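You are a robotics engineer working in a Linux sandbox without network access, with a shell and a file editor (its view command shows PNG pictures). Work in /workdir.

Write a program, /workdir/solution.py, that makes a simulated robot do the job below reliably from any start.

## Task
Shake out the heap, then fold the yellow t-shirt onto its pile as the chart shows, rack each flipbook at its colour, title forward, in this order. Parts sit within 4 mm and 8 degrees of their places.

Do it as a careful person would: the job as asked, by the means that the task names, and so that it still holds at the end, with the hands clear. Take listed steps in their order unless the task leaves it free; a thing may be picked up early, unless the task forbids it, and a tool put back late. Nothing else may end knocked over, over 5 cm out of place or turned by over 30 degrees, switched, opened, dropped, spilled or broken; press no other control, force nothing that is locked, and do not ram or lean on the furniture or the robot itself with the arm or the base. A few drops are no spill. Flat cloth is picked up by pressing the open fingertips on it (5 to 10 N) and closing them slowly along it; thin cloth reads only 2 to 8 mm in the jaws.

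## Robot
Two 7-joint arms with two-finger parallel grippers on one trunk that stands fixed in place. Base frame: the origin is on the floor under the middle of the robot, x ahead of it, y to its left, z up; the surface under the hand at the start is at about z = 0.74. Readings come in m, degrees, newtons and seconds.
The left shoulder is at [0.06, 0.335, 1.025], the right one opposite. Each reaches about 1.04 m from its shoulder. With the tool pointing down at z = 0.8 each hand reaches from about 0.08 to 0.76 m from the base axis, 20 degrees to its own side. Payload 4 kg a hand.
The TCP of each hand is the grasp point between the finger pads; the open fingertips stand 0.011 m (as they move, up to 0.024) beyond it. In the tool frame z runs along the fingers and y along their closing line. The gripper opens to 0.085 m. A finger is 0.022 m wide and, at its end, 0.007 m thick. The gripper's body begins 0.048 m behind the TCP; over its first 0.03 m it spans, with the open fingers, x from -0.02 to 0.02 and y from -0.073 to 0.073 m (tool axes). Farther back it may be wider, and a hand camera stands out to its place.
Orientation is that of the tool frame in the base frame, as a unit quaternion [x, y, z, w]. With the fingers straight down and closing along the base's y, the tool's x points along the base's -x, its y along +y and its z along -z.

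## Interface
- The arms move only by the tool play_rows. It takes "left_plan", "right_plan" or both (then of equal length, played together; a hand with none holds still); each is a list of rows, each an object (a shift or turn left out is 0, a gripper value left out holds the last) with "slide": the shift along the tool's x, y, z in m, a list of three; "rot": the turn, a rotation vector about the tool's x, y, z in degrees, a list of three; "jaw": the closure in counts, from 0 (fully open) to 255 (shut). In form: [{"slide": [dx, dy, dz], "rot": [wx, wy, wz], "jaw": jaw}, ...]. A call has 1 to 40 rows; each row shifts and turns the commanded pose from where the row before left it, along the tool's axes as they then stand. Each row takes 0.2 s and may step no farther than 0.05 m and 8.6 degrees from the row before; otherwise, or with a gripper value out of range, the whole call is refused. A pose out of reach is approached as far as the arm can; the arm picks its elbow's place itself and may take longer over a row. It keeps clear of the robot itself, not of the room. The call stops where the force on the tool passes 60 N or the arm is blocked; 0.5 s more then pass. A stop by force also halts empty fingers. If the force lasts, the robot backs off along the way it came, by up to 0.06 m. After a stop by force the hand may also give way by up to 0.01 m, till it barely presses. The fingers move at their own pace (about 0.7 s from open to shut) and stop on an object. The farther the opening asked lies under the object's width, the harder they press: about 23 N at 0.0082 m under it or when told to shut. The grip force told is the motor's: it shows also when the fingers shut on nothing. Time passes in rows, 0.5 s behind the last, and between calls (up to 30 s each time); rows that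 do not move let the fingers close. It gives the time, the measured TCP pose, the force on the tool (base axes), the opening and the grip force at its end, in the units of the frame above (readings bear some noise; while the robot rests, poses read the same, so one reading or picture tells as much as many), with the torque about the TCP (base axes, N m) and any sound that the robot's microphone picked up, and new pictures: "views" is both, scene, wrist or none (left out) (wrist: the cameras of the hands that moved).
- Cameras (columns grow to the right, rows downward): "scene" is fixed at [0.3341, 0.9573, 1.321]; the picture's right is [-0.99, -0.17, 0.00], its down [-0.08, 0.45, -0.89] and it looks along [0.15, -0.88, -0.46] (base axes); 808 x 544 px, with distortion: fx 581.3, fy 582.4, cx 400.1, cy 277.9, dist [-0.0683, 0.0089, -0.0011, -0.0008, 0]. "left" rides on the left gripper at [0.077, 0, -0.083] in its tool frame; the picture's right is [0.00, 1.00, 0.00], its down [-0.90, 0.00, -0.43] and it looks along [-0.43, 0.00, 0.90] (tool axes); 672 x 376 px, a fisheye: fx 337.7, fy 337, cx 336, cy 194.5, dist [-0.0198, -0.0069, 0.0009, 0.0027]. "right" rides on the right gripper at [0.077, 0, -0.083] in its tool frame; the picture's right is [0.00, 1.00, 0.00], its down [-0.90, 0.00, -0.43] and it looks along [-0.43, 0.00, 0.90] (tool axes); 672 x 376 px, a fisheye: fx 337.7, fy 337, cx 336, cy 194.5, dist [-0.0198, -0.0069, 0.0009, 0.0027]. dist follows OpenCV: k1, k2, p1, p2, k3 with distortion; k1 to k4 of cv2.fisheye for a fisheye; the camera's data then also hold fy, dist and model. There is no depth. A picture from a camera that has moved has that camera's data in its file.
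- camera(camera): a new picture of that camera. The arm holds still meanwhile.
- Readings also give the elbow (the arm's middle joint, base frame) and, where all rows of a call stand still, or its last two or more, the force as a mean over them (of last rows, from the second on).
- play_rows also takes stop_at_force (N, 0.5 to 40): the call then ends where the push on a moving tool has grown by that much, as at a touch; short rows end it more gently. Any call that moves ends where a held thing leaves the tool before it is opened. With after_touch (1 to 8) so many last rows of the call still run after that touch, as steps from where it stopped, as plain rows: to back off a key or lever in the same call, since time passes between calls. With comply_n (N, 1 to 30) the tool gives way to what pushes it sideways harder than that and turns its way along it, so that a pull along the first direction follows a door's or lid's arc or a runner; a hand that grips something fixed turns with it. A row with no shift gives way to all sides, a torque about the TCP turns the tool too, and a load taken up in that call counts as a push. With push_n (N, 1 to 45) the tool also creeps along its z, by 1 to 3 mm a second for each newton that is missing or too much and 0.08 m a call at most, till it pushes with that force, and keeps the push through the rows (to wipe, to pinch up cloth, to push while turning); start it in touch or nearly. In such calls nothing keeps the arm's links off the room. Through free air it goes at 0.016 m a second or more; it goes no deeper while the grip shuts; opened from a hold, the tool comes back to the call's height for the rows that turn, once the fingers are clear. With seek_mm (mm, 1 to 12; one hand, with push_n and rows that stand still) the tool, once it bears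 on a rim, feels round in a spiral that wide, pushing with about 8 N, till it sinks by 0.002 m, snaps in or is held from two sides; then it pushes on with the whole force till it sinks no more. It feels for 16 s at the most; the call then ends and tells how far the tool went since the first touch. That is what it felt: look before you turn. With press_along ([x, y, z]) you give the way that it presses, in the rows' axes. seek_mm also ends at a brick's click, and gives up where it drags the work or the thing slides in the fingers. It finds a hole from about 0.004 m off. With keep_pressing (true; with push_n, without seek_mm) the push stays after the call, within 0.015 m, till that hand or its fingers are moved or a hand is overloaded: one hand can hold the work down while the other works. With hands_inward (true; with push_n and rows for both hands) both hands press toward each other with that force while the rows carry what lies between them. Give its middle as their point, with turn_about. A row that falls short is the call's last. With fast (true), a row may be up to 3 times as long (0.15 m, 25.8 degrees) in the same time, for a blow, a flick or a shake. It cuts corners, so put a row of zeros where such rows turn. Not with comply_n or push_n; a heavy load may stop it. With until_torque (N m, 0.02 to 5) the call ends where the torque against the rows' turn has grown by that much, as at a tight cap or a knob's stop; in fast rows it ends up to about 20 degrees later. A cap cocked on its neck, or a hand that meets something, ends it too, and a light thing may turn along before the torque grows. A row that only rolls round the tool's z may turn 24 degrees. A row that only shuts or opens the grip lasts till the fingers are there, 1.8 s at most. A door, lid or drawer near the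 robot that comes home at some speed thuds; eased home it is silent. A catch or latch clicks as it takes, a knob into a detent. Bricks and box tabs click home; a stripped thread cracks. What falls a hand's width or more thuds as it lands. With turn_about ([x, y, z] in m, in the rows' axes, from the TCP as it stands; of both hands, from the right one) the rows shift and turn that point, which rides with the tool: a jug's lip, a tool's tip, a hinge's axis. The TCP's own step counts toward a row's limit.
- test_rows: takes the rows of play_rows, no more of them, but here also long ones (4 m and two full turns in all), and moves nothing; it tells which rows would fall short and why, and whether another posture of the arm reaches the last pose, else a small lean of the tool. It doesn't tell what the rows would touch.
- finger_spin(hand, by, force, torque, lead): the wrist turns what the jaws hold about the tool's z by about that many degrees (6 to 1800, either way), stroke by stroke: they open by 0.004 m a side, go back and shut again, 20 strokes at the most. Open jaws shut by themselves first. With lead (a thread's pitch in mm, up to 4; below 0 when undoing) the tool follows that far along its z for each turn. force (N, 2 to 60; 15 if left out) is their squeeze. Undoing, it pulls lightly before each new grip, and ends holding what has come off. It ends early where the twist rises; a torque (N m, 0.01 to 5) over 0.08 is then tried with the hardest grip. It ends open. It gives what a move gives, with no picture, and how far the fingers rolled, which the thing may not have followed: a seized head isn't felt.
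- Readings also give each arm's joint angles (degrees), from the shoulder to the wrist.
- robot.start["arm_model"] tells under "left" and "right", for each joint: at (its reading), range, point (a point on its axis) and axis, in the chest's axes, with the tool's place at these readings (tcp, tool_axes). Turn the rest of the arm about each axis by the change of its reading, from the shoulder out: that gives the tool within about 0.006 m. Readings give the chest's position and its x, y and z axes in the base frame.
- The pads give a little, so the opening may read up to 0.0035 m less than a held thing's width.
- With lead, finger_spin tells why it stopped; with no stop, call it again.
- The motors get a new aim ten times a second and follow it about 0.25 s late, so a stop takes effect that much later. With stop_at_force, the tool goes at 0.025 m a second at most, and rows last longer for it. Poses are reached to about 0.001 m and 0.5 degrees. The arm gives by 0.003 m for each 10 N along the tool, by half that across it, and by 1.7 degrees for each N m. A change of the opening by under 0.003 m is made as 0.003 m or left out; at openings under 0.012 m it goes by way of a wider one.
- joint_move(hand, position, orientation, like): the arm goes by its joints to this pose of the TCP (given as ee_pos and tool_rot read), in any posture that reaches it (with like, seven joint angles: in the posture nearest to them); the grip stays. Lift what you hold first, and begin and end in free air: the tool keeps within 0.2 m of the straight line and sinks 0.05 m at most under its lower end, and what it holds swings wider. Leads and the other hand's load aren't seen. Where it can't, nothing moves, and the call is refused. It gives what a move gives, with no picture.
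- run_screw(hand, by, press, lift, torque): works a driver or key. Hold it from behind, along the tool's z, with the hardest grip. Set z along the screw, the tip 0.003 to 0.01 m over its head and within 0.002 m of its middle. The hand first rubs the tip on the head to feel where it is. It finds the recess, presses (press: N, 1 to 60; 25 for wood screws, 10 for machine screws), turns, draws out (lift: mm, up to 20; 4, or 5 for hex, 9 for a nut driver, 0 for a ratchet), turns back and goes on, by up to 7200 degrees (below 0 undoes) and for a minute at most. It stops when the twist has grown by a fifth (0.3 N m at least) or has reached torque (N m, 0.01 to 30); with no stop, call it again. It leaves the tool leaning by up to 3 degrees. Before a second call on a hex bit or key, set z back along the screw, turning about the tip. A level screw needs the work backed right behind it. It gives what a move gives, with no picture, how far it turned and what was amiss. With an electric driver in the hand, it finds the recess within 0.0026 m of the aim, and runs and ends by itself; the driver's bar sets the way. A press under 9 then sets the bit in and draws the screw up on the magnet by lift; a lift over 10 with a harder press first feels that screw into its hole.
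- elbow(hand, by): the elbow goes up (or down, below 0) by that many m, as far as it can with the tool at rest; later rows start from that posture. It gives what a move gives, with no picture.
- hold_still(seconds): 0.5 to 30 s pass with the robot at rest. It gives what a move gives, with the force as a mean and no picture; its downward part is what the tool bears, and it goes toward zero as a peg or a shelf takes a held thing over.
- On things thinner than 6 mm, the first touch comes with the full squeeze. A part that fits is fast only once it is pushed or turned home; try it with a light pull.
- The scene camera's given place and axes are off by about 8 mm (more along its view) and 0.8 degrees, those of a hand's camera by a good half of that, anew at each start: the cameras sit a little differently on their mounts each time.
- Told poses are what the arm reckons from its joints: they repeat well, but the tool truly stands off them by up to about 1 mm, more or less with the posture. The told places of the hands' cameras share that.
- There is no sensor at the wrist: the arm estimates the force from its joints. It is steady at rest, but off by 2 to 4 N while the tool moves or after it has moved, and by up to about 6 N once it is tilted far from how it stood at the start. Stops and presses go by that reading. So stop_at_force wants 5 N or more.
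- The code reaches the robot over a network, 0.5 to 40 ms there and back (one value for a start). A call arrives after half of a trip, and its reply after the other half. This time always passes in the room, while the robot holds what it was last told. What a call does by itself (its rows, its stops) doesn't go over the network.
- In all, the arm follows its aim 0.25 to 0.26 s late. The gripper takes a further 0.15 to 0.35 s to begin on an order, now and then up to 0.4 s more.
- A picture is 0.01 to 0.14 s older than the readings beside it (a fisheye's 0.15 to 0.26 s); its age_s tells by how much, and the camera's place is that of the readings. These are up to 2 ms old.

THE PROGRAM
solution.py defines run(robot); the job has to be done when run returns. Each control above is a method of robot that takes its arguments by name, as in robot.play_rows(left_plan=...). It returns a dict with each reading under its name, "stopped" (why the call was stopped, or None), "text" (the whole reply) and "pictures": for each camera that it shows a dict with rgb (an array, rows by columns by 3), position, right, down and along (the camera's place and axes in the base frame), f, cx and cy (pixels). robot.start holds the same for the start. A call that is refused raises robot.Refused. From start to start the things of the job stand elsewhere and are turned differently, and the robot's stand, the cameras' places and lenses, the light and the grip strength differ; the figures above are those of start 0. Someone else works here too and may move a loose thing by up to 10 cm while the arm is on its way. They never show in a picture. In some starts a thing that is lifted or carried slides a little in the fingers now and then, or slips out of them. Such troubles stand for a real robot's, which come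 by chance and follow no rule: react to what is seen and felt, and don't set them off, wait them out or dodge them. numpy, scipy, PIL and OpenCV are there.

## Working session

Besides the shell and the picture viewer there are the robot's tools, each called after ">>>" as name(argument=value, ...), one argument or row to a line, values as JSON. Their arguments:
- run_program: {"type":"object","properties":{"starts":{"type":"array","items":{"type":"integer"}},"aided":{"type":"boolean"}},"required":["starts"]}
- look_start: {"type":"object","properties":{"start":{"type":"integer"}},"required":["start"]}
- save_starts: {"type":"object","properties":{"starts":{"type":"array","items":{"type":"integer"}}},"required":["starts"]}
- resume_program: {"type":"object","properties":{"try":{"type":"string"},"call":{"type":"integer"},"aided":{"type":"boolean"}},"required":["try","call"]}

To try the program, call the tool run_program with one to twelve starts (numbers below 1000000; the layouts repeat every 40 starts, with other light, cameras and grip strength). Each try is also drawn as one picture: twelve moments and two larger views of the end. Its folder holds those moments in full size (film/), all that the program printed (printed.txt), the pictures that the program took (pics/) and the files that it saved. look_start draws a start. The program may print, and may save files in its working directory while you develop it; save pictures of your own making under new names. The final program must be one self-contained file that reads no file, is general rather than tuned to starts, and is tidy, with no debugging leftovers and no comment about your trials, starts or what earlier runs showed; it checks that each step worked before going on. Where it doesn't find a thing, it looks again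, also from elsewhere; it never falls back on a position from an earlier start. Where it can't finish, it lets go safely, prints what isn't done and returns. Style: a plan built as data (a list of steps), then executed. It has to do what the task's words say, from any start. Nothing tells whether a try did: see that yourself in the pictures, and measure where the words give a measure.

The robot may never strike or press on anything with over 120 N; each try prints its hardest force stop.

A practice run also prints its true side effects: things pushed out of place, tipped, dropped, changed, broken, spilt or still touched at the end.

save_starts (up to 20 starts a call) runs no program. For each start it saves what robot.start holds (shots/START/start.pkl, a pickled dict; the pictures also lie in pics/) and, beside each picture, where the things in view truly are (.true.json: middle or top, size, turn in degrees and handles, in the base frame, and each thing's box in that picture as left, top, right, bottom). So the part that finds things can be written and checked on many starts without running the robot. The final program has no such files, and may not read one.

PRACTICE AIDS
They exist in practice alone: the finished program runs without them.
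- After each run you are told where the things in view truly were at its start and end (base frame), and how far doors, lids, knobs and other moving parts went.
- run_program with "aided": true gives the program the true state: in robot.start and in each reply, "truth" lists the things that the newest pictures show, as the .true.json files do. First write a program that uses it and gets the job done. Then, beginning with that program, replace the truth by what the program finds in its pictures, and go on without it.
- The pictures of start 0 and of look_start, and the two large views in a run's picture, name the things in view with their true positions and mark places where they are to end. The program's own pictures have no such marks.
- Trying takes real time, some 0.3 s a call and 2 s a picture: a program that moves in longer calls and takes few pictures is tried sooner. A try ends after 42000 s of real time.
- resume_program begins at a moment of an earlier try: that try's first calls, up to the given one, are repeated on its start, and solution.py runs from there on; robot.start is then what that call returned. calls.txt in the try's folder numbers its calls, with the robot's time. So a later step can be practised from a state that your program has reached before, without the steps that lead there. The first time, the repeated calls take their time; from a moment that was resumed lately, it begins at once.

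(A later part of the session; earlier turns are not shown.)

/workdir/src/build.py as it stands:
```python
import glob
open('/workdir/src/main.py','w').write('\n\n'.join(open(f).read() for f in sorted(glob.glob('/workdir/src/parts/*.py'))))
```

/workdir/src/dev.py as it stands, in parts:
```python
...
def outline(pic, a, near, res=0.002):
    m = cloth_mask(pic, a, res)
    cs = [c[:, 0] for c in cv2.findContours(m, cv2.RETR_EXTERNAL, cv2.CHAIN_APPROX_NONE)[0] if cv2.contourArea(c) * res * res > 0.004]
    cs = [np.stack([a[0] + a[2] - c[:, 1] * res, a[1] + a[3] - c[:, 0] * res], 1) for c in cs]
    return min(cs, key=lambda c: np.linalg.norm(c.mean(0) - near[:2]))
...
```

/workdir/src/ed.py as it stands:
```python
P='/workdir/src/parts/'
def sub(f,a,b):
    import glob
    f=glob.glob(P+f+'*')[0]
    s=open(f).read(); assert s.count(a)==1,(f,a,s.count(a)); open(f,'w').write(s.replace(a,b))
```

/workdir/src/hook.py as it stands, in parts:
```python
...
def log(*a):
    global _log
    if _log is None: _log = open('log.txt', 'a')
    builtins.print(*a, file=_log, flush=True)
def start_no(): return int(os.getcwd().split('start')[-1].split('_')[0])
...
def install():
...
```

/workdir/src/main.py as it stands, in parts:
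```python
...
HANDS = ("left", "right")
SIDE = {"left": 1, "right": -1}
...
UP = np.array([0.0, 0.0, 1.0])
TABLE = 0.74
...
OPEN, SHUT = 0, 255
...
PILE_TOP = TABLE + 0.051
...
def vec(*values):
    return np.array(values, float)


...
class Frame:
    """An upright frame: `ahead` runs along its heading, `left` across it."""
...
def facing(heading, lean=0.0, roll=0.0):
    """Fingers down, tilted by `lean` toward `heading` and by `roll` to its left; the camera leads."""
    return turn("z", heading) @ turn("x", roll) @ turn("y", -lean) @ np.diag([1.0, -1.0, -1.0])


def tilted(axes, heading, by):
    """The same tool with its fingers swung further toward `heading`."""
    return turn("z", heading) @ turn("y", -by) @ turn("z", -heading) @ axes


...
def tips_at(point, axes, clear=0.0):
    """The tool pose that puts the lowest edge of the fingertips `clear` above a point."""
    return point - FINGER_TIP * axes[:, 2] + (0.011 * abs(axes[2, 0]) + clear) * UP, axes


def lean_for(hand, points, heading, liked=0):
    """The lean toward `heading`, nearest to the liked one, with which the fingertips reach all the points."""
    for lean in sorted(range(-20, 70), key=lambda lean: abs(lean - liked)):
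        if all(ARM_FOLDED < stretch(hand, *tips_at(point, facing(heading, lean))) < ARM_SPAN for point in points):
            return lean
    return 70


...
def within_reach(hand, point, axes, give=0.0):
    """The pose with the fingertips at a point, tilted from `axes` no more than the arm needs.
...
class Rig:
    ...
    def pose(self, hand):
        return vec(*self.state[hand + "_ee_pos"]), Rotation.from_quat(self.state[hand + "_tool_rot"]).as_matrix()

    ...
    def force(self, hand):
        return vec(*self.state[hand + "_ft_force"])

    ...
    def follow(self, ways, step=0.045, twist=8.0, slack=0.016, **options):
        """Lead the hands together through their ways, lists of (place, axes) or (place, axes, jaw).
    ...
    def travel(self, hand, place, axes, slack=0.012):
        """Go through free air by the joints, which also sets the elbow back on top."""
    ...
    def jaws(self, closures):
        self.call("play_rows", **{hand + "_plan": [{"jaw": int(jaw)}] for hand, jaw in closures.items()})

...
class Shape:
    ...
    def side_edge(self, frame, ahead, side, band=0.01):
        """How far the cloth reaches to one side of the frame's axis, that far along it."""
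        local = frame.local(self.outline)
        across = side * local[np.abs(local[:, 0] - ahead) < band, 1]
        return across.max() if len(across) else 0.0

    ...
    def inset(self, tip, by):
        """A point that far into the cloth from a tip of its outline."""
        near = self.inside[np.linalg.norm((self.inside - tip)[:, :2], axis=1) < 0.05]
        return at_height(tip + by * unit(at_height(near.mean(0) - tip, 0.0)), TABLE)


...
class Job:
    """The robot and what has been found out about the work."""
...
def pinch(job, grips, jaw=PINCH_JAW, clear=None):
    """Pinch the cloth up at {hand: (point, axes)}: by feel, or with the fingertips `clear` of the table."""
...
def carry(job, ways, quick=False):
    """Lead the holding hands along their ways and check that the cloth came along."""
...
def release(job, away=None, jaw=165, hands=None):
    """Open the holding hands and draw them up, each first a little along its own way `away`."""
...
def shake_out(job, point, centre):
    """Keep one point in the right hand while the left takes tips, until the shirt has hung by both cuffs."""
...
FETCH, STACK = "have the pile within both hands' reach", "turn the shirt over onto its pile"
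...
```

View /workdir/tmp/m.png

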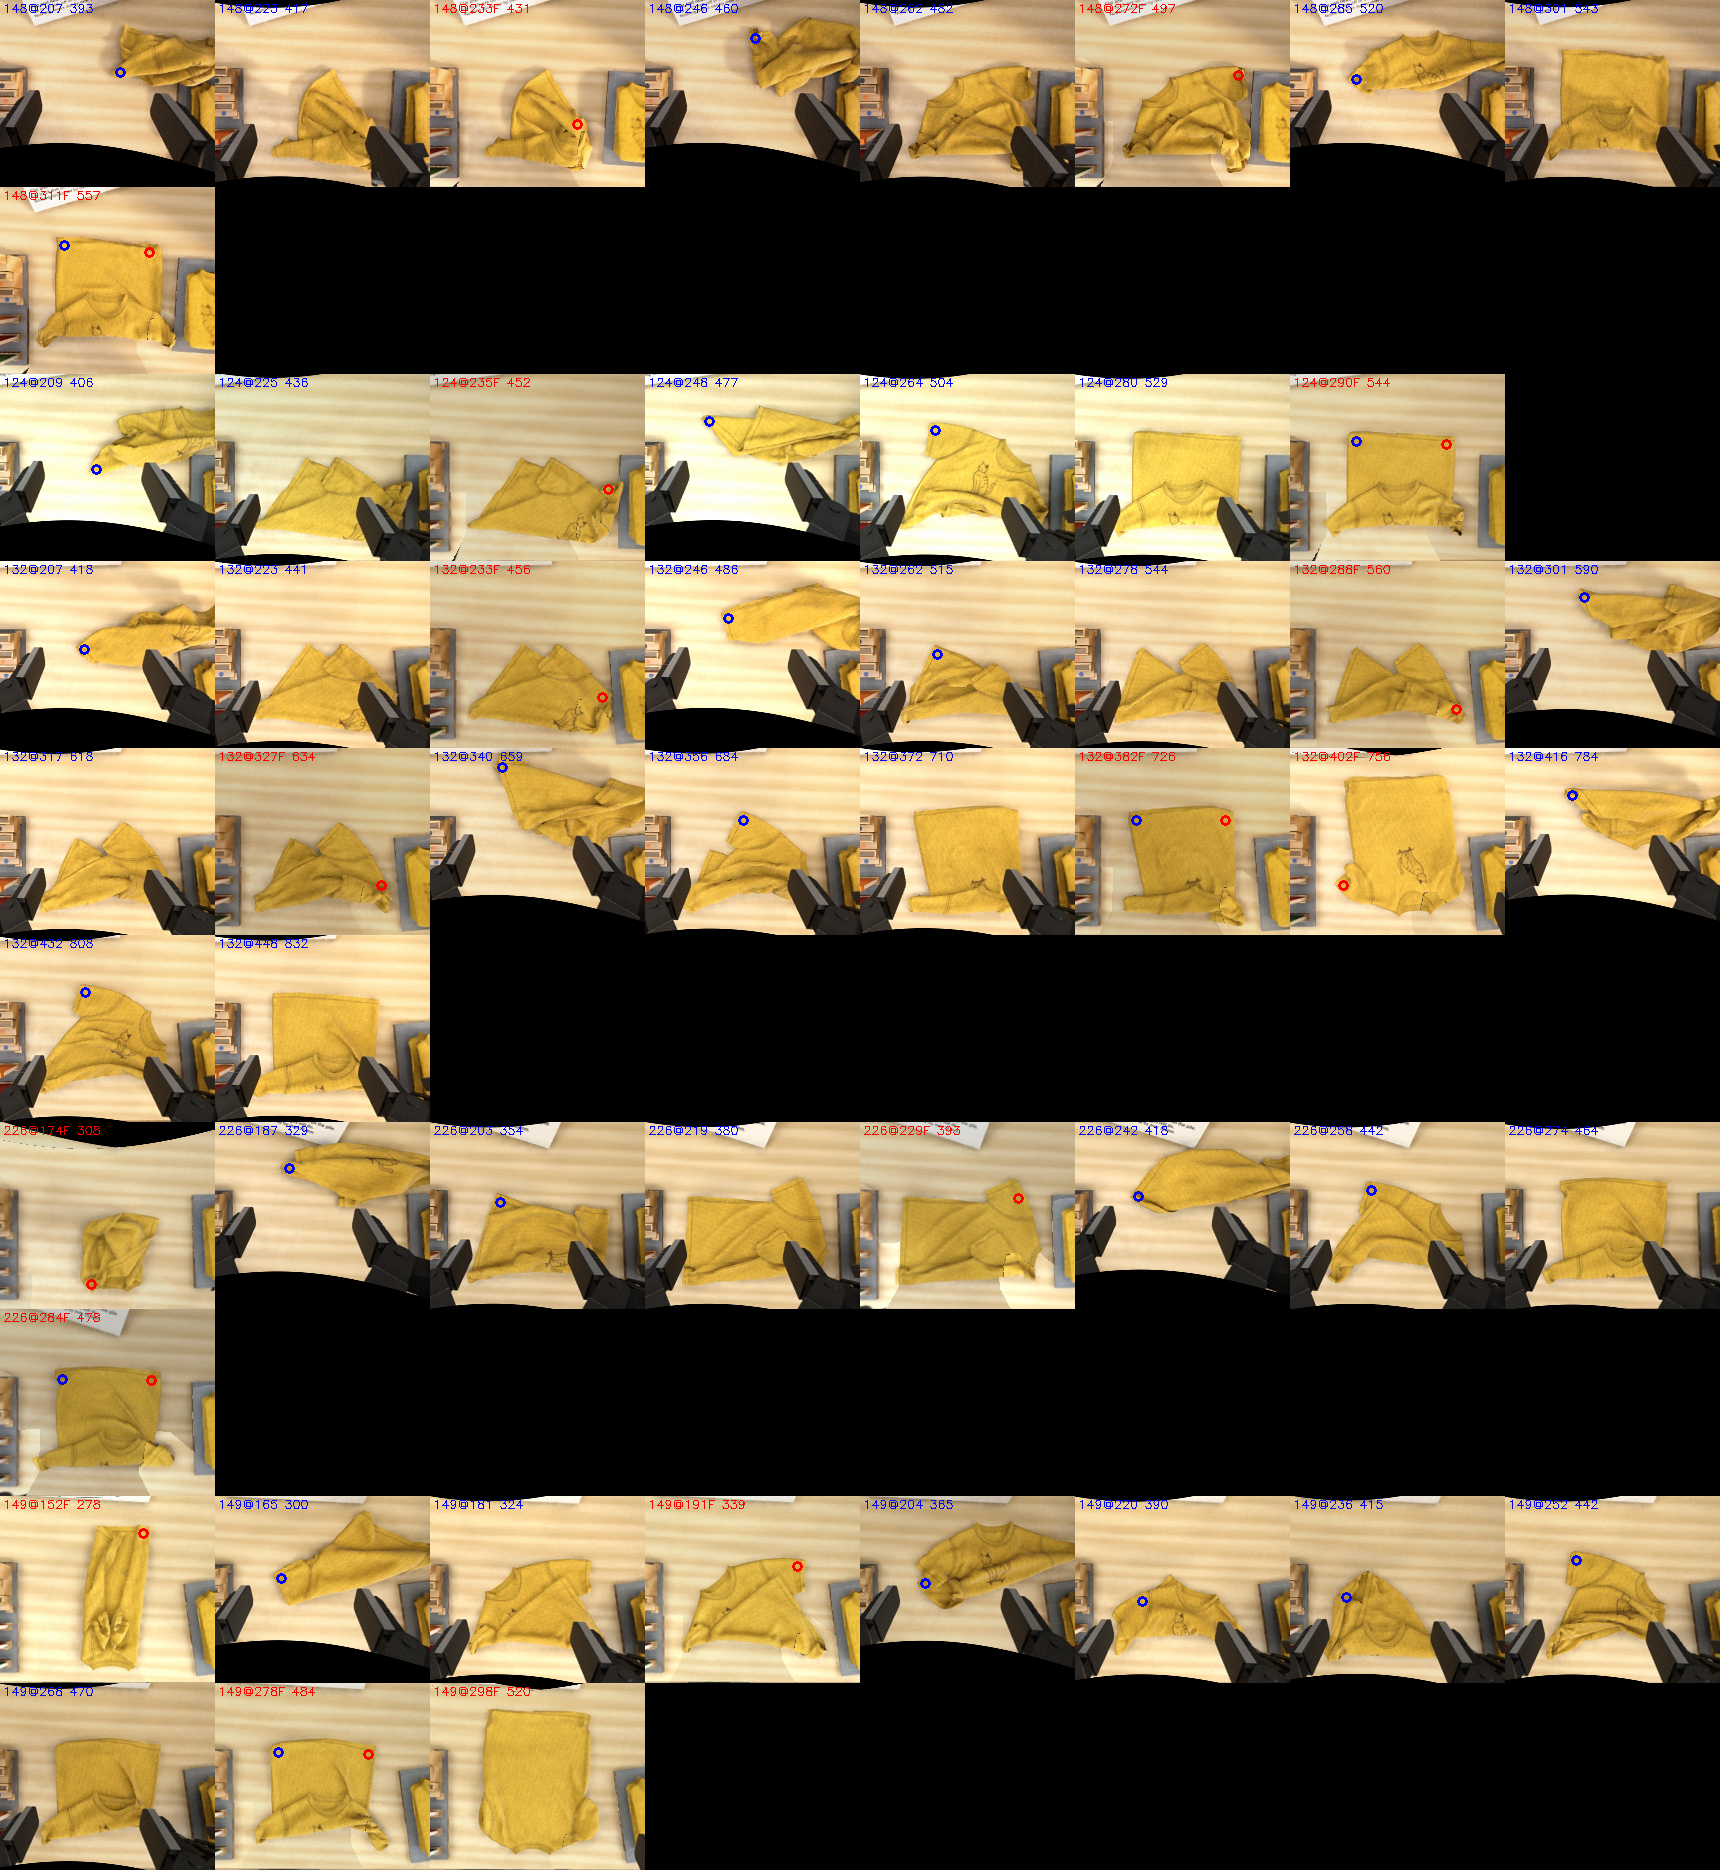

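```bash
cd /workdir; awk '/STEP shake the shirt out and spread it face down 208/,/STEP shake the shirt out and spread it face down 222/' runs/037_start144/log.txt | grep -v TRUTH | cut -c1-150 | head -30; for s in 124 130 132 138 148 149 152 156 158 159 178; do echo == $s; awk '/STEP check that/{f=1} f&&/^[0-9]+ play_rows  press_and_pinch<pinch<shake_and_drag/{getline; print; n++; if(n>=2) exit}' runs/037_start$s/log.txt | cut -c1-100; done; grep -B3 -A3 "left the tool" runs/037_start{159,130,138}/log.txt | grep -v TRUTH | cut -c1-220
```

```text
STEP shake the shirt out and spread it face down 208
209 joint_move  travel<pinch<shake_and_drag<shake_out<spread_shirt t 413.7 real 4  
       r [ 0.4132 -0.1326  0.9856] F [-0.4, 0.7, -0.6] op 0.0851 0.1 q [32, 7, 1, 113, 3, 45, -10]
210 play_rows  follow<press_and_pinch<pinch<shake_and_drag<shake_out t 415.6 real 22  
       r [ 0.413  -0.1327  0.8385] F [-1.0, -0.8, 0.6] op 0.0357 0.1 q [32, 24, 2, 127, 4, 15, -12]
211 play_rows  press_and_pinch<pinch<shake_and_drag<shake_out<spread_shirt t 417.3 real 44  
       r [ 0.413  -0.1325  0.8311] F [-1.2, 0.2, 0.3] op 0.0 21.3 q [32, 25, 2, 127, 4, 13, -12]
212 play_rows  follow<move<press_and_pinch<pinch<shake_and_drag t 418.0 real 15  
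       r [ 0.4128 -0.1326  0.8515] F [-0.2, -0.4, 0.7] op 0.0 22.8 q [32, 22, 1, 126, 4, 17, -12]
213 play_rows  jaws<press_and_pinch<pinch<shake_and_drag<shake_out t 418.8 real 1  
       r [ 0.4127 -0.1325  0.8511] F [-0.2, -0.2, 0.8] op 0.0 21.9 q [32, 22, 1, 126, 4, 17, -12]
214 play_rows  follow<press_and_pinch<pinch<shake_and_drag<shake_out t 420.2 real 10  
       r [ 0.4135 -0.1325  0.8389] F [0.3, 0.4, 0.7] op 0.0451 0.0 q [33, 24, 3, 126, 5, 16, -13]
215 play_rows  press_and_pinch<pinch<shake_and_drag<shake_out<spread_shirt t 422.4 real 54  
       r [ 0.4134 -0.1325  0.8326] F [-0.1, 0.0, 0.5] op 0.0 21.3 q [33, 25, 3, 127, 5, 14, -13]
216 play_rows  follow<move<press_and_pinch<pinch<shake_and_drag t 423.2 real 18  
       r [ 0.4127 -0.1327  0.8524] F [0.2, 0.7, -0.2] op 0.0 21.4 q [33, 22, 3, 126, 5, 18, -13]
217 play_rows  jaws<press_and_pinch<pinch<shake_and_drag<shake_out t 423.9 real 1  
       r [ 0.4129 -0.1326  0.8524] F [0.2, 0.7, -0.2] op 0.0 21.0 q [33, 22, 3, 125, 5, 18, -13]
218 camera scene shake_and_drag<shake_out<spread_shirt<execute<run t 423.9 real 1  
Trouble at 'shake the shirt out and spread it face down': the right hand got no cloth
219 play_rows  jaws<let_go<execute<run t 424.6 real 1  
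       l [0.449  0.6499 1.0644] F [0.2, -0.8, 2.3] op 0.0851 0.0 q [-46, 19, 1, 82, -12, 69, 50]
220 play_rows  jaws<let_go<execute<run t 425.8 real 1  
       r [ 0.4129 -0.1326  0.8525] F [0.1, 0.6, -0.5] op 0.0189 0.0 q [33, 22, 3, 125, 5, 18, -13]
221 play_rows  follow<move<let_go<execute<run t 427.1 real 1  
       r [ 0.4125 -0.1325  0.9646] F [-0.8, 0.2, -0.2] op 0.0189 0.0 q [32, 9, 1, 116, 4, 41, -11]
222 play_rows  jaws<let_go<execute<run t 428.8 real 2  
       r [ 0.4126 -0.1324  0.9646] F [-1.0, 0.2, -0.1] op 0.0847 0.0 q [32, 9, 1, 115, 4, 41, -11]
STEP shake the shirt out and spread it face down 222
== 124
       r [ 0.4815 -0.5673  0.8262] F [1.3, 0.1, 6.2] op 0.0032 20.5 q [-35, 32, -3, 112, -12, 22, 35
       r [ 0.4681 -0.3616  0.7694] F [1.2, -1.1, 6.7] op 0.0041 5.0 q [-4, 35, 0, 129, -2, 2, 2]
== 130
       r [ 0.5595 -0.5096  0.8225] F [-1.7, 1.4, 6.5] op 0.0 30.3 q [-25, 37, -2, 103, -11, 27, 34]
       r [ 0.5598 -0.5087  0.8223] F [-1.3, 0.5, 7.4] op 0.0 21.4 q [-25, 37, -2, 103, -11, 26, 33]
== 132
       r [ 0.4763 -0.3744  0.8214] F [-2.3, -2.0, 7.5] op 0.0072 6.1 q [-15, 28, -5, 124, -15, 15, 3
       r [ 0.4046 -0.175   0.7705] F [-2.7, 0.3, 6.9] op 0.0061 4.3 q [10, 34, -12, 133, -20, -1, 47
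== 138
       r [ 0.5315 -0.7624  0.8231] F [0.0, 0.4, 4.9] op 0.0017 38.8 q [-46, 48, -1, 79, -8, 40, 29]
       r [ 0.4263 -0.5075  0.7684] F [-0.8, 1.2, 5.4] op 0.0031 39.1 q [-27, 35, -1, 129, -2, 0, 3]
== 148
       r [ 0.6087 -0.3539  0.8247] F [1.5, 4.6, 7.0] op 0.0083 6.1 q [-8, 39, -3, 99, -9, 29, 32]
       r [ 0.5419 -0.0915  0.7728] F [1.2, 1.1, 6.8] op 0.0083 5.0 q [19, 43, -5, 103, -9, 20, 33]
== 149
       r [ 0.5411 -0.5626  0.8217] F [-0.5, -0.3, 5.5] op 0.0025 23.2 q [-31, 37, -2, 102, -10, 27, 
       r [ 0.5315 -0.3491  0.768 ] F [-0.9, 2.2, 6.3] op 0.005 3.9 q [-4, 39, -1, 117, 0, 9, 2]
== 152
       r [ 0.5115 -0.4112  0.8223] F [-0.5, 1.0, 7.2] op 0.0037 8.7 q [-18, 31, -5, 116, -12, 19, 37
       r [ 0.3901 -0.2121  0.7708] F [-1.4, 2.3, 7.0] op 0.003 8.2 q [1, 34, -16, 138, -25, -5, 52]
== 156
       r [ 0.5202 -0.454   0.8241] F [-0.1, -0.6, 6.1] op 0.0016 38.9 q [-22, 32, -4, 113, -13, 21, 
       r [ 0.486  -0.1983  0.7693] F [1.2, 1.5, 6.9] op 0.0045 38.5 q [7, 38, -8, 121, -14, 8, 39]
== 158
       r [ 0.5305 -0.5014  0.8239] F [0.2, 0.3, 6.9] op 0.0044 27.7 q [-26, 34, -3, 109, -12, 24, 34
       r [ 0.4251 -0.2607  0.7709] F [-0.1, 0.2, 6.9] op 0.0057 4.5 q [-5, 34, -13, 134, -18, -1, 46
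== 159
       r [ 0.4299 -0.3003  0.8243] F [1.5, 0.6, 5.8] op 0.0025 40.9 q [-8, 24, -8, 132, -20, 11, 45]
       r [ 0.354  -0.1034  0.7685] F [0.6, -1.0, 5.8] op 0.0036 40.8 q [21, 35, -14, 134, -21, -2, 4
== 178
       r [ 0.5352 -0.7639  0.825 ] F [-2.9, 3.2, 6.6] op 0.0043 18.1 q [-46, 48, -1, 77, -8, 41, 29]
       r [ 0.4243 -0.5342  0.7706] F [-2.3, 2.8, 7.7] op 0.0073 24.3 q [-29, 35, 0, 127, -3, 3, 4]
runs/037_start159/log.txt-       l [0.4491 0.4575 1.0642] F [-1.4, -1.2, 0.1] op 0.0851 0.0 q [-18, 4, 4, 101, -7, 61, 26]
runs/037_start159/log.txt-181 joint_move  travel<pat_shirt<execute<run t 367.8 real 7  
runs/037_start159/log.txt-       r [ 0.4043 -0.2473  0.9595] F [2.6, -0.2, -0.1] op 0.0851 0.1 q [14, 14, 1, 107, -1, 62, -5]
runs/037_start159/log.txt:182 play_rows  follow<pat_shirt<execute<run t 369.7 real 35 stopped in row 7 (right hand): the held thing left the tool; the commanded pose is now the measured one {'stopped in row 7 (right hand
runs/037_start159/log.txt-       r [ 0.3755 -0.2503  0.8384] F [0.3, 0.5, 2.2] op 0.0283 0.6 q [14, 24, 1, 123, -1, 36, -6]
runs/037_start159/log.txt:Trouble at 'pat the middle flat': stopped in row 7 (right hand): the held thing left the tool; the commanded pose is now the measured one
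runs/037_start159/log.txt-183 play_rows  jaws<let_go<execute<run t 370.4 real 24  
runs/037_start159/log.txt-       l [0.4492 0.457  1.0641] F [-1.6, 0.3, -1.6] op 0.0851 0.2 q [-18, 4, 4, 101, -7, 61, 26]
runs/037_start159/log.txt-184 play_rows  jaws<let_go<execute<run t 371.7 real 41  
--
runs/037_start130/log.txt-       r [ 0.7499 -0.1118  0.7852] F [-1.3, 1.9, -1.4] op 0.0013 40.9 q [-1, 58, -16, 83, -52, 15, 89]
runs/037_start130/log.txt-774 camera scene fold_hem<execute<run t 1336.8 real 1  
runs/037_start130/log.txt:775 play_rows  follow<carry<fold_hem<execute<run t 1339.8 real 23 stopped in row 13 (right hand): the held thing left the tool; the commanded pose is now the measured one {'stopped in row 13 (ri
runs/037_start130/log.txt-       l [ 0.4068 -0.004   0.8631] F [1.7, 0.0, -3.6] op 0.0015 38.2 q [-12, 43, -50, 121, -26, 8, 110]
runs/037_start130/log.txt-       r [ 0.4064 -0.1109  0.8638] F [-0.6, 0.9, -1.1] op 0.0 33.3 q [-25, 37, -40, 127, -51, 22, 148]
runs/037_start130/log.txt-776 camera scene fold_hem<execute<run t 1339.8 real 1  
runs/037_start130/log.txt:Trouble at 'fold the hem up': stopped in row 13 (right hand): the held thing left the tool; the commanded pose is now the measured one
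runs/037_start130/log.txt-777 play_rows  jaws<let_go<execute<run t 1341.0 real 6  
runs/037_start130/log.txt-       l [ 0.4068 -0.004   0.8631] F [1.3, -0.2, -3.2] op 0.0205 0.1 q [-12, 43, -50, 121, -26, 8, 110]
runs/037_start130/log.txt-778 play_rows  follow<move<let_go<execute<run t 1342.1 real 3  
--
runs/037_start138/log.txt-       l [ 0.537  -0.2265  0.7687] F [0.8, -1.2, 0.7] op 0.0353 0.3 q [47, 66, -2, 48, -4, 55, 24]
runs/037_start138/log.txt-258 play_rows  press_and_pinch<pinch<shake_out<spread_shirt<execute t 492.4 real 81  
runs/037_start138/log.txt-       l [ 0.5371 -0.2291  0.7679] F [0.0, -2.9, 7.8] op 0.0 30.7 q [47, 66, -2, 47, -4, 56, 24]
runs/037_start138/log.txt:259 play_rows  follow<move<press_and_pinch<pinch<shake_out t 493.3 real 28 stopped in row 1 (left hand): the held thing left the tool; the commanded pose is now the measured one {'stopped in row
runs/037_start138/log.txt-       l [ 0.5366 -0.2258  0.7815] F [0.4, -2.4, -0.6] op 0.0 31.7 q [47, 65, -2, 47, -4, 57, 24]
runs/037_start138/log.txt-260 camera scene shake_out<spread_shirt<execute<run t 493.3 real 2  
runs/037_start138/log.txt:Trouble at 'shake the shirt out and spread it face down': stopped in row 1 (left hand): the held thing left the tool; the commanded pose is now the measured one
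runs/037_start138/log.txt-261 play_rows  jaws<let_go<execute<run t 494.7 real 33  
runs/037_start138/log.txt-       l [ 0.5367 -0.2259  0.7816] F [0.4, -2.5, -0.6] op 0.0188 0.0 q [47, 65, -2, 47, -4, 57, 24]
runs/037_start138/log.txt-262 play_rows  follow<move<let_go<execute<run t 496.3 real 33  
```

```bash
cd /workdir; cp -r src/parts tmp/parts_037; cd src; python3 - <<'E'
from ed import sub
sub('64', '''    return shape.inset(shape.outline[(ahead - 2 * left - 10 * np.maximum(beyond, 0)).argmax()], 0.022)''',
 '''    return shape.inset(shape.outline[(ahead - 0.6 * left - 10 * np.maximum(beyond, 0)).argmax()], 0.022)''')
sub('64', '''CUFF_GRIP = 0.205       # from the shirt's middle to the hands that hold it out by its cuffs
''', '''CUFF_GRIP = 0.205       # from the shirt's middle to the hands that hold it out by its cuffs
SLEEVE_FALLS = 0.32     # how far ahead the free sleeve lands when the shirt is laid down by its diagonal
''')
sub('64', '''        elif work.local(far)[1] > work.local(shape.centre)[1]:''',
 '''        elif work.local(far)[0] > SLEEVE_FALLS and work.local(far)[1] > work.local(shape.centre)[1]:''')
sub('64', '''    """Lift the shirt by its hem corners, shake it and lay it down away from the robot."""
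    local, grips = hem.local(shape.outline), {}
    for hand, side in SIDE.items():
        ahead, left = local[(local[:, 0] + side * local[:, 1] - 9 * (local[:, 0] < -0.07)).argmax()]
        point = hem.point(ahead - 0.02, left - side * 0.02)
''', '''    """Lift the shirt by its side seams at the hem, shake it and lay it down away from the robot."""
    local, grips = hem.local(shape.outline), {}
    for hand, side in SIDE.items():
        ahead = local[(local[:, 0] + side * local[:, 1] - 9 * (local[:, 0] < -0.07)).argmax(), 0] - 0.02
        point = hem.point(ahead, side * (shape.side_edge(hem, ahead, side, 0.004) - 0.011))
''')
sub('64', '''    pinch(job, grips, clear=0.0015)
    carry(job, lift)''', '''    pinch(job, grips, jaw=160, clear=0.0015)
    carry(job, lift)''')
sub('64', '''            shake_out(job, job.pile.point(0.065, -0.055, PILE_TOP + 0.02), job.pile.point(0.2))''',
'''            spot = job.random.normal((0.06, -0.045), 0.012)
            shake_out(job, job.pile.point(*spot, PILE_TOP + 0.008), job.pile.point(0.2))''')
sub('90', 'above=0.016), STACK, 1)', 'above=0.016), STACK, 2)')
sub('90', 'above=0.014), STACK, 1)', 'above=0.014), STACK, 2)')
sub('90', 'above=0.011), STACK, 1)', 'above=0.011), STACK, 2)')
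E
python3 build.py; cd ..; cat src/pack.py; cat > tmp/body_gap.py <<'E'
def run(robot):
    if '/runs/' not in os.getcwd(): return main.run(robot)
    install(); job = Job(robot); rig = job.rig
    y = {0: -0.08, 1: 0.26, 2: -0.42}[start_no() % 3]
    shirt = Frame(vec(0.26, y), 0); lift = 0.17
    for offset, jaw in ((0.04, 125), (0.035, 125), (0.032, 125), (0.029, 140), (0.026, 140)):
        try:
            start, end, lean = 0.41, 0.035, 40
            grips, arcs = {}, {}
            for hand, side in SIDE.items():
                point, heading = shirt.point(start, side * offset, TABLE + lift), shirt.heading - side * 45
                grips[hand] = point, facing(heading, lean_for(hand, [point - lift * UP], heading, lean))
                arcs[hand] = []
                for share in vec(25, 50, 75, 100, 125, 150, 165, 180) / 180:
                    ahead = (start + end) / 2 + (start - end) / 2 * np.cos(np.pi * share)
                    height = 0.2 * (start - end) * np.sin(np.pi * share) + 0.03 * share
                    axes = tilted(facing(heading - side * 75 * share), heading - side * 40 * min(1, 1.5 * share), lean)
                    arcs[hand].append(within_reach(hand, shirt.point(ahead, side * offset, TABLE + lift + height), axes))
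            for hand, side in SIDE.items(): rig.travel(hand, *within_reach(hand, shirt.point(0.3, side * 0.2, TABLE + 0.3), facing(0, 15), give=0.2))
            for hand, (p, a) in grips.items(): rig.travel(hand, *within_reach(hand, p + 0.05 * UP, a))
            rig.follow({h: [(*tips_at(p, a, 0.0), jaw)] for h, (p, a) in grips.items()})
            log('OFFSET', offset, 'grip', [np.round(1000 * (rig.pose(h)[0] - tips_at(*grips[h])[0]), 1) for h in HANDS], [rig.force(h) for h in HANDS])
            rig.jaws({h: SHUT for h in HANDS})
            rig.follow(arcs, twist=8.4)
            log('OFFSET', offset, 'end', [np.round(1000 * (rig.pose(h)[0] - arcs[h][-1][0]), 1) for h in HANDS], [rig.force(h) for h in HANDS])
            job.holding = set(HANDS)
            release(job, {hand: shirt.axes @ vec(-0.02, 0, 0) for hand in HANDS}, jaw=175)
            log('OFFSET', offset, 'released', [rig.force(h) for h in HANDS])
        except Trouble as t:
            log('OFFSET', offset, 'TROUBLE', t, rig.state.get('text', '')[:300])
E
python3 src/pack.py tmp/body_gap.py
```

```text
"""solution.py = main + hook embedded + a dev run body (argv[1] file)"""
import sys
m=open('/workdir/src/main.py').read(); h=open('/workdir/src/hook.py').read(); body=open(sys.argv[1]).read()
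open('/workdir/solution.py','w').write(f'''import sys, types, os
def module(name, source):
    made = sys.modules[name] = types.ModuleType(name); exec(compile(source, name + '.py', 'exec'), made.__dict__)
module('main', {m!r})
module('hook', {h!r})
from hook import *
{body}''')
```

>>> run_program(
  starts=[0,1,2],
  aided=true,
)

```text
start 0: the program ran to its end; ended at 161 s after 49 calls; force stops 0; side effects: none; picture: runs/038_start0/film.png
truly, at the start (base frame, m): yellow t-shirt middle [0.77, -0.256, 0.774], its own corners (two of the hem, then the upper outer ends) [[0.838, -0.246, 0.742], [0.783, -0.253, 0.741], [0.729, -0.167, 0.741], [0.841, -0.328, 0.745]], the middle of its top edge [0.679, -0.264, 0.742], 21% lying open; pocket flipbook middle [0.415, 0.363, 0.801], turned -90.0 degrees; pocket flipbook middle [0.47, 0.447, 0.801], turned -90.0 degrees; pocket flipbook middle [0.36, 0.363, 0.801], turned -90.0 degrees; pocket flipbook middle [0.47, 0.363, 0.801], turned -90.0 degrees; pocket flipbook middle [0.36, 0.447, 0.801], turned -90.0 degrees; pocket flipbook middle [0.415, 0.447, 0.801], turned -90.0 degrees; sales rack board middle [0.495, 0.405, 0.75], turned -90.0 degrees; sales rack middle [0.583, 0.405, 0.781], turned -90.0 degrees; folded yellow t-shirt middle [0.511, -0.302, 0.78], turned -92.0 degrees; folded yellow t-shirt middle [0.521, -0.301, 0.759], turned -94.0 degrees; shirt pile board middle [0.516, -0.298, 0.744], turned -93.0 degrees
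truly, at the end (base frame, m): yellow t-shirt middle [0.77, -0.256, 0.774], its own corners (two of the hem, then the upper outer ends) [[0.838, -0.246, 0.742], [0.783, -0.253, 0.741], [0.729, -0.167, 0.741], [0.841, -0.328, 0.745]], the middle of its top edge [0.679, -0.264, 0.742], 21% lying open; pocket flipbook middle [0.415, 0.363, 0.801], turned -90.0 degrees; pocket flipbook middle [0.47, 0.447, 0.801], turned -90.0 degrees; pocket flipbook middle [0.36, 0.363, 0.801], turned -90.0 degrees; pocket flipbook middle [0.47, 0.363, 0.801], turned -90.0 degrees; pocket flipbook middle [0.36, 0.447, 0.801], turned -90.0 degrees; pocket flipbook middle [0.415, 0.447, 0.801], turned -90.0 degrees; folded yellow t-shirt middle [0.511, -0.302, 0.78], turned -92.0 degrees; folded yellow t-shirt middle [0.521, -0.301, 0.759], turned -94.0 degrees; shirt pile board middle [0.516, -0.298, 0.744], turned -93.0 degrees

start 1: the program ran to its end; ended at 152 s after 49 calls; force stops 0; side effects: none; picture: runs/038_start1/film.png
truly, at the start (base frame, m): yellow t-shirt middle [0.913, -0.327, 0.774], its own corners (two of the hem, then the upper outer ends) [[0.98, -0.343, 0.742], [0.926, -0.33, 0.741], [0.908, -0.229, 0.741], [0.952, -0.421, 0.745]], the middle of its top edge [0.825, -0.301, 0.742], 21% lying open; pocket flipbook middle [0.515, 0.313, 0.801], turned -90.0 degrees; pocket flipbook middle [0.57, 0.397, 0.801], turned -90.0 degrees; pocket flipbook middle [0.46, 0.313, 0.801], turned -90.0 degrees; pocket flipbook middle [0.57, 0.313, 0.801], turned -90.0 degrees; pocket flipbook middle [0.46, 0.397, 0.801], turned -90.0 degrees; pocket flipbook middle [0.515, 0.397, 0.801], turned -90.0 degrees; sales rack board middle [0.595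, 0.355, 0.75], turned -90.0 degrees; sales rack middle [0.683, 0.355, 0.781], turned -90.0 degrees; folded yellow t-shirt middle [0.569, -0.35, 0.78], turned -96.0 degrees; folded yellow t-shirt middle [0.579, -0.353, 0.759], turned -99.0 degrees; shirt pile board middle [0.575, -0.346, 0.744], turned -98.0 degrees
truly, at the end (base frame, m): yellow t-shirt middle [0.913, -0.327, 0.774], its own corners (two of the hem, then the upper outer ends) [[0.98, -0.343, 0.742], [0.926, -0.33, 0.741], [0.908, -0.229, 0.741], [0.952, -0.421, 0.745]], the middle of its top edge [0.825, -0.301, 0.742], 21% lying open; pocket flipbook middle [0.515, 0.313, 0.801], turned -90.0 degrees; pocket flipbook middle [0.57, 0.397, 0.801], turned -90.0 degrees; pocket flipbook middle [0.46, 0.313, 0.801], turned -90.0 degrees; pocket flipbook middle [0.57, 0.313, 0.801], turned -90.0 degrees; pocket flipbook middle [0.46, 0.397, 0.801], turned -90.0 degrees; pocket flipbook middle [0.515, 0.397, 0.801], turned -90.0 degrees; sales rack board middle [0.595, 0.355, 0.75], turned -90.0 degrees

start 2: the program ran to its end; ended at 6 s after 10 calls; force stops 0; side effects: none; picture: runs/038_start2/film.png
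truly, at the start (base frame, m): yellow t-shirt middle [0.696, -0.458, 0.774], its own corners (two of the hem, then the upper outer ends) [[0.765, -0.451, 0.742], [0.709, -0.456, 0.741], [0.659, -0.367, 0.741], [0.763, -0.533, 0.745]], the middle of its top edge [0.605, -0.461, 0.742], 21% lying open; pocket flipbook middle [0.315, 0.163, 0.801], turned -90.0 degrees; pocket flipbook middle [0.37, 0.247, 0.801], turned -90.0 degrees; pocket flipbook middle [0.26, 0.163, 0.801], turned -90.0 degrees; pocket flipbook middle [0.37, 0.163, 0.801], turned -90.0 degrees; pocket flipbook middle [0.26, 0.247, 0.801], turned -90.0 degrees; pocket flipbook middle [0.315, 0.247, 0.801], turned -90.0 degrees; sales rack middle [0.483, 0.205, 0.781], turned -90.0 degrees; sales rack board middle [0.395, 0.205, 0.75], turned -90.0 degrees; folded yellow t-shirt middle [0.36, -0.539, 0.78], turned -90.0 degrees; folded yellow t-shirt middle [0.37, -0.536, 0.759], turned -93.0 degrees; shirt pile board middle [0.365, -0.534, 0.744], turned -92.0 degrees
truly, at the end (base frame, m): yellow t-shirt middle [0.696, -0.458, 0.774], its own corners (two of the hem, then the upper outer ends) [[0.765, -0.451, 0.742], [0.709, -0.456, 0.741], [0.659, -0.367, 0.741], [0.763, -0.533, 0.745]], the middle of its top edge [0.605, -0.461, 0.742], 21% lying open; pocket flipbook middle [0.315, 0.163, 0.801], turned -90.0 degrees; pocket flipbook middle [0.37, 0.247, 0.801], turned -90.0 degrees; pocket flipbook middle [0.26, 0.163, 0.801], turned -90.0 degrees; pocket flipbook middle [0.37, 0.163, 0.801], turned -90.0 degrees; pocket flipbook middle [0.26, 0.247, 0.801], turned -90.0 degrees; pocket flipbook middle [0.315, 0.247, 0.801], turned -90.0 degrees; sales rack middle [0.483, 0.205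, 0.781], turned -90.0 degrees; sales rack board middle [0.395, 0.205, 0.75], turned -90.0 degrees; folded yellow t-shirt middle [0.36, -0.539, 0.78], turned -90.0 degrees; folding chart middle [0.864, -0.068, 0.873], turned -93.0 degrees; folded yellow t-shirt middle [0.37, -0.536, 0.759], turned -93.0 degrees; shirt pile board middle [0.365, -0.534, 0.744], turned -92.0 degrees
```

```bash
cd /workdir; for s in 0 1 2; do echo == $s; grep -E "OFFSET|REFUSED" runs/038_start$s/log.txt | sed 's/array//g' | cut -c1-260; done
```

```text
== 0
OFFSET 0.04 grip [([0.4, 0.6, 0.7]), ([-0.4, -0.2,  0.7])] [([ 0.6, -0.6,  0.7]), ([ 0. ,  0.6, -1.9])]
OFFSET 0.04 end [([ 0.2,  0.3, -1.2]), ([ 0.3,  1.1, -0.6])] [([ 0.9, -0.5,  1.6]), ([ 1.3,  1. , -3.2])]
OFFSET 0.04 released [([1.2, 1.4, 1.3]), ([ 1.1,  2.1, -2.1])]
   REFUSED joint_move travel<run joint_move was refused: it found no way there; nothing moved
OFFSET 0.035 grip [([0.9, 0.1, 0.4]), ([-0.5,  0.1, -0.7])] [([ 0.4, -0.7,  0.9]), ([-0.6,  1.4, -1.1])]
OFFSET 0.035 end [([-0.7,  1.9, -1.2]), ([-0.4, -0.4,  0.6])] [([0.9, 0.2, 2.1]), ([ 0.9,  2.8, -2. ])]
OFFSET 0.035 released [([1.2, 0.5, 0.8]), ([-0.5,  2.4, -2.6])]
   REFUSED joint_move travel<run joint_move was refused: it found no way there; nothing moved
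OFFSET 0.032 grip [([-0.1, -0.3,  0.6]), ([ 0.1,  0.4, -1.5])] [([-0.1, -0.3,  1.5]), ([-2.2,  2.3, -2.3])]
OFFSET 0.032 end [([-0.2,  1.4, -0.8]), ([-0.7,  0.1, -0.3])] [([0.8, 0.6, 0.5]), ([ 1. ,  2.7, -0.6])]
OFFSET 0.032 released [([1.6, 0.3, 0.7]), ([ 0.4,  0.8, -2.3])]
   REFUSED joint_move travel<run joint_move was refused: it found no way there; nothing moved
OFFSET 0.029 grip [([-1.1, -2.9,  2.4]), ([-0.1,  1.8, -1.8])] [([ 0.4, -1.7,  0.5]), ([-1.5,  0.7, -1.8])]
OFFSET 0.029 end [([ 0.3,  1.5, -1.1]), ([0.2, 0.4, 0.1])] [([ 1.3, -0.1,  0.6]), ([-0.9,  2.2, -1.3])]
OFFSET 0.029 released [([ 0.9, -0.9,  1.1]), ([ 0.9,  1. , -2.5])]
   REFUSED joint_move travel<run joint_move was refused: it found no way there; nothing moved
OFFSET 0.026 grip [([-3.2, -5.8,  3.5]), ([-0.6,  0.2, -0.4])] [([ 0.8, -0.9, -0.1]), ([-1.4,  2.2, -1.8])]
OFFSET 0.026 end [([ 0.7,  0.2, -0.4]), ([-0.2, -1.5,  1.6])] [([ 0.3, -0.5,  1.8]), ([ 0.6,  2.1, -1.9])]
OFFSET 0.026 released [([ 1.6, -0.3,  0.3]), ([ 0.8,  1.4, -2.3])]
== 1
OFFSET 0.04 grip [([ 0.3, -0.1, -0. ]), ([-0.4, -0. ,  0.8])] [([2.1, 0.5, 1.4]), ([-0.4, -0.2,  0.6])]
OFFSET 0.04 end [([0.8, 0.7, 0.6]), ([-0.8, -0.5, -0.2])] [([-1.9,  1.3,  0.1]), ([ 1.2, -1.1,  0.4])]
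OFFSET 0.04 released [([-0.3,  2. , -1.5]), ([ 1.8, -0.9, -1.1])]
   REFUSED joint_move travel<run joint_move was refused: it found no way there; nothing moved
OFFSET 0.035 grip [([-0.2, -0.6, -0.4]), ([-0.2,  0.9, -0.1])] [([1.8, 0.1, 2.3]), ([ 0.4, -0.1,  0.4])]
OFFSET 0.035 end [([0.5, 0.1, 1.5]), ([ 0.1,  0.2, -0.7])] [([ 0.9, -0.2,  0.7]), ([ 0.1, -1. ,  1.6])]
OFFSET 0.035 released [([ 0.4,  1.3, -1.1]), ([ 0.1, -1.7,  0.7])]
   REFUSED joint_move travel<run joint_move was refused: it found no way there; nothing moved
OFFSET 0.032 grip [([-0.3, -1.3, -1.1]), ([1. , 0.7, 0.5])] [([1. , 0.5, 1.3]), ([-0.1,  1.4,  0.8])]
OFFSET 0.032 end [([-0.3,  0.5,  0.2]), ([-0.5, -0.7, -0.7])] [([-0.3,  0.7, -0.2]), ([ 0.8, -0.1, -2.3])]
OFFSET 0.032 released [([-0.7,  0.4,  0.4]), ([ 0.1, -1. , -1.7])]
   REFUSED joint_move travel<run joint_move was refused: it found no way there; nothing moved
OFFSET 0.029 grip [([-1.9, -3.8,  1.1]), ([ 0.1,  0.3, -0.1])] [([-0.1,  0.3,  0.9]), ([-1.9, -0.9,  0. ])]
OFFSET 0.029 end [([ 0.5, -1.2,  0.7]), ([-0.2,  1.1, -0.8])] [([0.3, 1. , 0.2]), ([ 1.3, -0.9,  0.4])]
OFFSET 0.029 released [([ 0.2,  0.6, -0.8]), ([ 0.9, -2.2, -0.3])]
   REFUSED joint_move travel<run joint_move was refused: it found no way there; nothing moved
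OFFSET 0.026 grip [([-2.7, -5.9,  1.6]), ([0.4, 0.5, 0.6])] [([-0.9,  2.4,  0.4]), ([ 0.9, -2.2,  0.6])]
OFFSET 0.026 end [([ 0.5, -0.4,  0.7]), ([ 0.2, -0.2, -1. ])] [([ 0.1,  2.1, -0.4]), ([ 0.9, -0.4,  2.1])]
OFFSET 0.026 released [([ 0.1,  0.7, -0.6]), ([-0.4, -2.7, -1.8])]
== 2
   REFUSED joint_move travel<run joint_move was refused: it found no way there; nothing moved
OFFSET 0.04 TROUBLE the left hand fell short of its place time: 3.0
   REFUSED joint_move travel<run joint_move was refused: it found no way there; nothing moved
OFFSET 0.035 TROUBLE the left hand fell short of its place time: 3.8
   REFUSED joint_move travel<run joint_move was refused: it found no way there; nothing moved
OFFSET 0.032 TROUBLE the left hand fell short of its place time: 4.6
   REFUSED joint_move travel<run joint_move was refused: it found no way there; nothing moved
OFFSET 0.029 TROUBLE the left hand fell short of its place time: 5.4
   REFUSED joint_move travel<run joint_move was refused: it found no way there; nothing moved
OFFSET 0.026 TROUBLE the left hand fell short of its place time: 6.1
```

```bash
cd /workdir; sed -n 1,60p runs/038_start0/log.txt | cut -c1-140; grep -c REFUSED runs/037_start*/log.txt runs/033_start*/log.txt | tr '\n' ' '; grep -h REFUSED runs/037_start*/log.txt runs/033_start*/log.txt | cut -c1-100 | sort | uniq -c
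```

```text
1 joint_move  travel<run t 7.3 real 5  
       l [0.5541 0.1202 1.0638] F [0.4, -2.0, 1.1] op 0.0852 0.1 q [25, 22, -2, 78, 8, 67, -30]
2 joint_move  travel<run t 15.2 real 6  
       r [ 0.5544 -0.2801  1.0642] F [-0.4, 1.3, 1.1] op 0.0852 0.0 q [8, 15, 2, 87, 1, 63, -7]
3 joint_move  travel<run t 19.5 real 3  
       l [ 0.6598 -0.0303  0.9838] F [0.5, -0.4, -0.1] op 0.0852 0.0 q [24, 34, -1, 86, -29, 25, 42]
4 joint_move  travel<run t 24.2 real 3  
       r [ 0.6603 -0.1302  0.9833] F [-0.2, 0.8, -0.1] op 0.0852 0.0 q [6, 29, -2, 95, -46, 32, 72]
5 play_rows  follow<run t 25.7 real 1  
       l [ 0.6604 -0.0294  0.9346] F [0.6, -0.6, 0.7] op 0.0436 0.0 q [22, 38, -6, 88, -30, 18, 46]
       r [ 0.6596 -0.1302  0.9346] F [0.0, 0.6, -1.9] op 0.0432 0.0 q [1, 33, -9, 99, -52, 24, 81]
OFFSET 0.04 grip [array([0.4, 0.6, 0.7]), array([-0.4, -0.2,  0.7])] [array([ 0.6, -0.6,  0.7]), array([ 0. ,  0.6, -1.9])]
6 play_rows  jaws<run t 27.5 real 1  
       l [ 0.6604 -0.0294  0.9345] F [0.8, -0.4, 0.7] op 0.0 18.2 q [22, 38, -6, 88, -30, 18, 46]
       r [ 0.6596 -0.1302  0.9347] F [0.0, 0.7, -1.9] op 0.0 17.5 q [1, 33, -9, 99, -51, 24, 81]
7 play_rows  follow<run t 31.0 real 3  
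       l [ 0.294  -0.0256  0.9614] F [0.9, -0.5, 1.6] op 0.0 19.0 q [-11, 17, -56, 130, -52, 16, 127]
       r [ 0.2941 -0.133   0.962 ] F [1.3, 1.0, -3.2] op 0.0 17.4 q [-17, 4, -17, 138, -55, 50, 161]
OFFSET 0.04 end [array([ 0.2,  0.3, -1.2]), array([ 0.3,  1.1, -0.6])] [array([ 0.9, -0.5,  1.6]), array([ 1.3,  1. , -3.2])]
8 play_rows  jaws<release<run t 32.3 real 1  
       l [ 0.2937 -0.0258  0.9617] F [1.0, -0.3, 1.2] op 0.0268 0.0 q [-11, 17, -56, 130, -52, 17, 127]
       r [ 0.2941 -0.133   0.9621] F [1.2, 1.1, -3.2] op 0.0268 0.0 q [-17, 4, -17, 138, -55, 50, 161]
9 play_rows  follow<release<run t 34.3 real 1  
       l [ 0.2737 -0.0258  0.9972] F [1.2, 1.4, 1.3] op 0.0852 0.0 q [-15, 7, -57, 128, -52, 27, 122]
       r [ 0.2745 -0.1306  0.9976] F [1.1, 2.1, -2.1] op 0.0848 0.0 q [-18, -5, -16, 137, -51, 58, 153]
OFFSET 0.04 released [array([1.2, 1.4, 1.3]), array([ 1.1,  2.1, -2.1])]
10 joint_move  travel<run t 42.6 real 6  
       l [0.5542 0.1194 1.0642] F [-0.1, -1.4, 0.9] op 0.0852 0.1 q [26, 22, -2, 78, 8, 67, -29]
11 joint_move  travel<run t 51.4 real 7  
       r [ 0.5542 -0.2803  1.0644] F [-2.3, 1.4, -0.6] op 0.0848 0.0 q [7, 15, 0, 88, 2, 62, -7]
12 joint_move  travel<run t 55.6 real 3  
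       l [ 0.6598 -0.0352  0.9842] F [-0.1, -2.3, 0.8] op 0.0852 0.0 q [25, 34, -1, 85, -27, 26, 40]
   REFUSED joint_move travel<run joint_move was refused: it found no way there; nothing moved
13 play_rows  follow<move<travel<run t 57.8 real 2  
       r [ 0.6602 -0.1253  0.9835] F [-1.9, 1.3, -1.2] op 0.0848 0.0 q [-11, 32, -28, 94, -17, 25, 49]
14 play_rows  follow<run t 59.3 real 1  
       l [ 0.6609 -0.0349  0.9343] F [0.4, -0.7, 0.9] op 0.0432 0.1 q [22, 38, -7, 88, -29, 17, 44]
       r [ 0.6595 -0.1249  0.9332] F [-0.6, 1.4, -1.1] op 0.0436 0.0 q [-12, 37, -31, 98, -17, 16, 52]
OFFSET 0.035 grip [array([0.9, 0.1, 0.4]), array([-0.5,  0.1, -0.7])] [array([ 0.4, -0.7,  0.9]), array([-0.6,  1.4, -1.1])]
15 play_rows  jaws<run t 61.1 real 1  
       l [ 0.6609 -0.0349  0.9344] F [0.4, -0.7, 1.0] op 0.0 18.1 q [22, 38, -7, 88, -29, 17, 44]
       r [ 0.6596 -0.125   0.9335] F [-0.6, 1.4, -1.1] op 0.0 17.4 q [-12, 37, -31, 98, -17, 16, 52]
16 play_rows  follow<run t 64.4 real 3  
       l [ 0.2931 -0.029   0.9614] F [0.9, 0.2, 2.1] op 0.0 19.1 q [-8, 16, -54, 130, -51, 17, 126]
       r [ 0.2934 -0.1295  0.9632] F [0.9, 2.8, -2.0] op 0.0 16.6 q [-69, 27, -89, 137, -22, 28, 122]
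OFFSET 0.035 end [array([-0.7,  1.9, -1.2]), array([-0.4, -0.4,  0.6])] [array([0.9, 0.2, 2.1]), array([ 0.9,  2.8, -2. ])]
17 play_rows  jaws<release<run t 65.8 real 1  
       l [ 0.2939 -0.0288  0.9623] F [1.2, 0.6, 2.5] op 0.0268 0.1 q [-8, 16, -54, 129, -51, 17, 126]
       r [ 0.2944 -0.1299  0.9632] F [-0.1, 3.7, -2.0] op 0.0268 0.0 q [-69, 27, -89, 137, -22, 28, 122]
18 play_rows  follow<release<run t 67.9 real 2  
       l [ 0.2741 -0.0287  0.9972] F [1.2, 0.5, 0.8] op 0.0852 0.0 q [-11, 7, -54, 128, -50, 27, 120]
       r [ 0.2749 -0.1312  0.9993] F [-0.5, 2.4, -2.6] op 0.0852 0.0 q [-86, 25, -106, 135, -22, 37, 118]
OFFSET 0.035 released [array([1.2, 0.5, 0.8]), array([-0.5,  2.4, -2.6])]
19 joint_move  travel<run t 76.2 real 6  
       l [0.5547 0.1203 1.0641] F [0.6, -2.3, 1.1] op 0.0852 0.1 q [25, 22, -2, 78, 8, 67, -29]
20 joint_move  travel<run t 83.2 real 5  
       r [ 0.5543 -0.2797  1.0642] F [-1.5, 0.9, -0.6] op 0.0852 0.1 q [6, 15, -1, 87, 2, 63, -8]
21 joint_move  travel<run t 87.4 real 3  
       l [ 0.66   -0.0382  0.9839] F [0.2, -0.9, 0.8] op 0.0852 0.0 q [26, 34, 0, 84, -27, 26, 39]
   REFUSED joint_move travel<run joint_move was refused: it found no way there; nothing moved
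runs/037_start124/log.txt:0 runs/037_start130/log.txt:0 runs/037_start132/log.txt:0 runs/037_start138/log.txt:0 runs/037_start144/log.txt:0 runs/037_start148/log.txt:0 runs/037_start149/log.txt:0 runs/037_start152/log.txt:0 runs/037_start156/log.txt:0 runs/037_start158/log.txt:0 runs/037_start159/log.txt:0 runs/037_start178/log.txt:0 runs/033_start200/log.txt:0 runs/033_start201/log.txt:0 runs/033_start203/log.txt:0 runs/033_start205/log.txt:0 runs/033_start206/log.txt:0 runs/033_start207/log.txt:0 runs/033_start209/log.txt:1 runs/033_start213/log.txt:0 runs/033_start222/log.txt:0 runs/033_start223/log.txt:0 runs/033_start226/log.txt:0 runs/033_start227/log.txt:0       1    REFUSED joint_move travel<put_book<rack_by_grip<<genexpr><rack_fallen_book joint_move was refused
```

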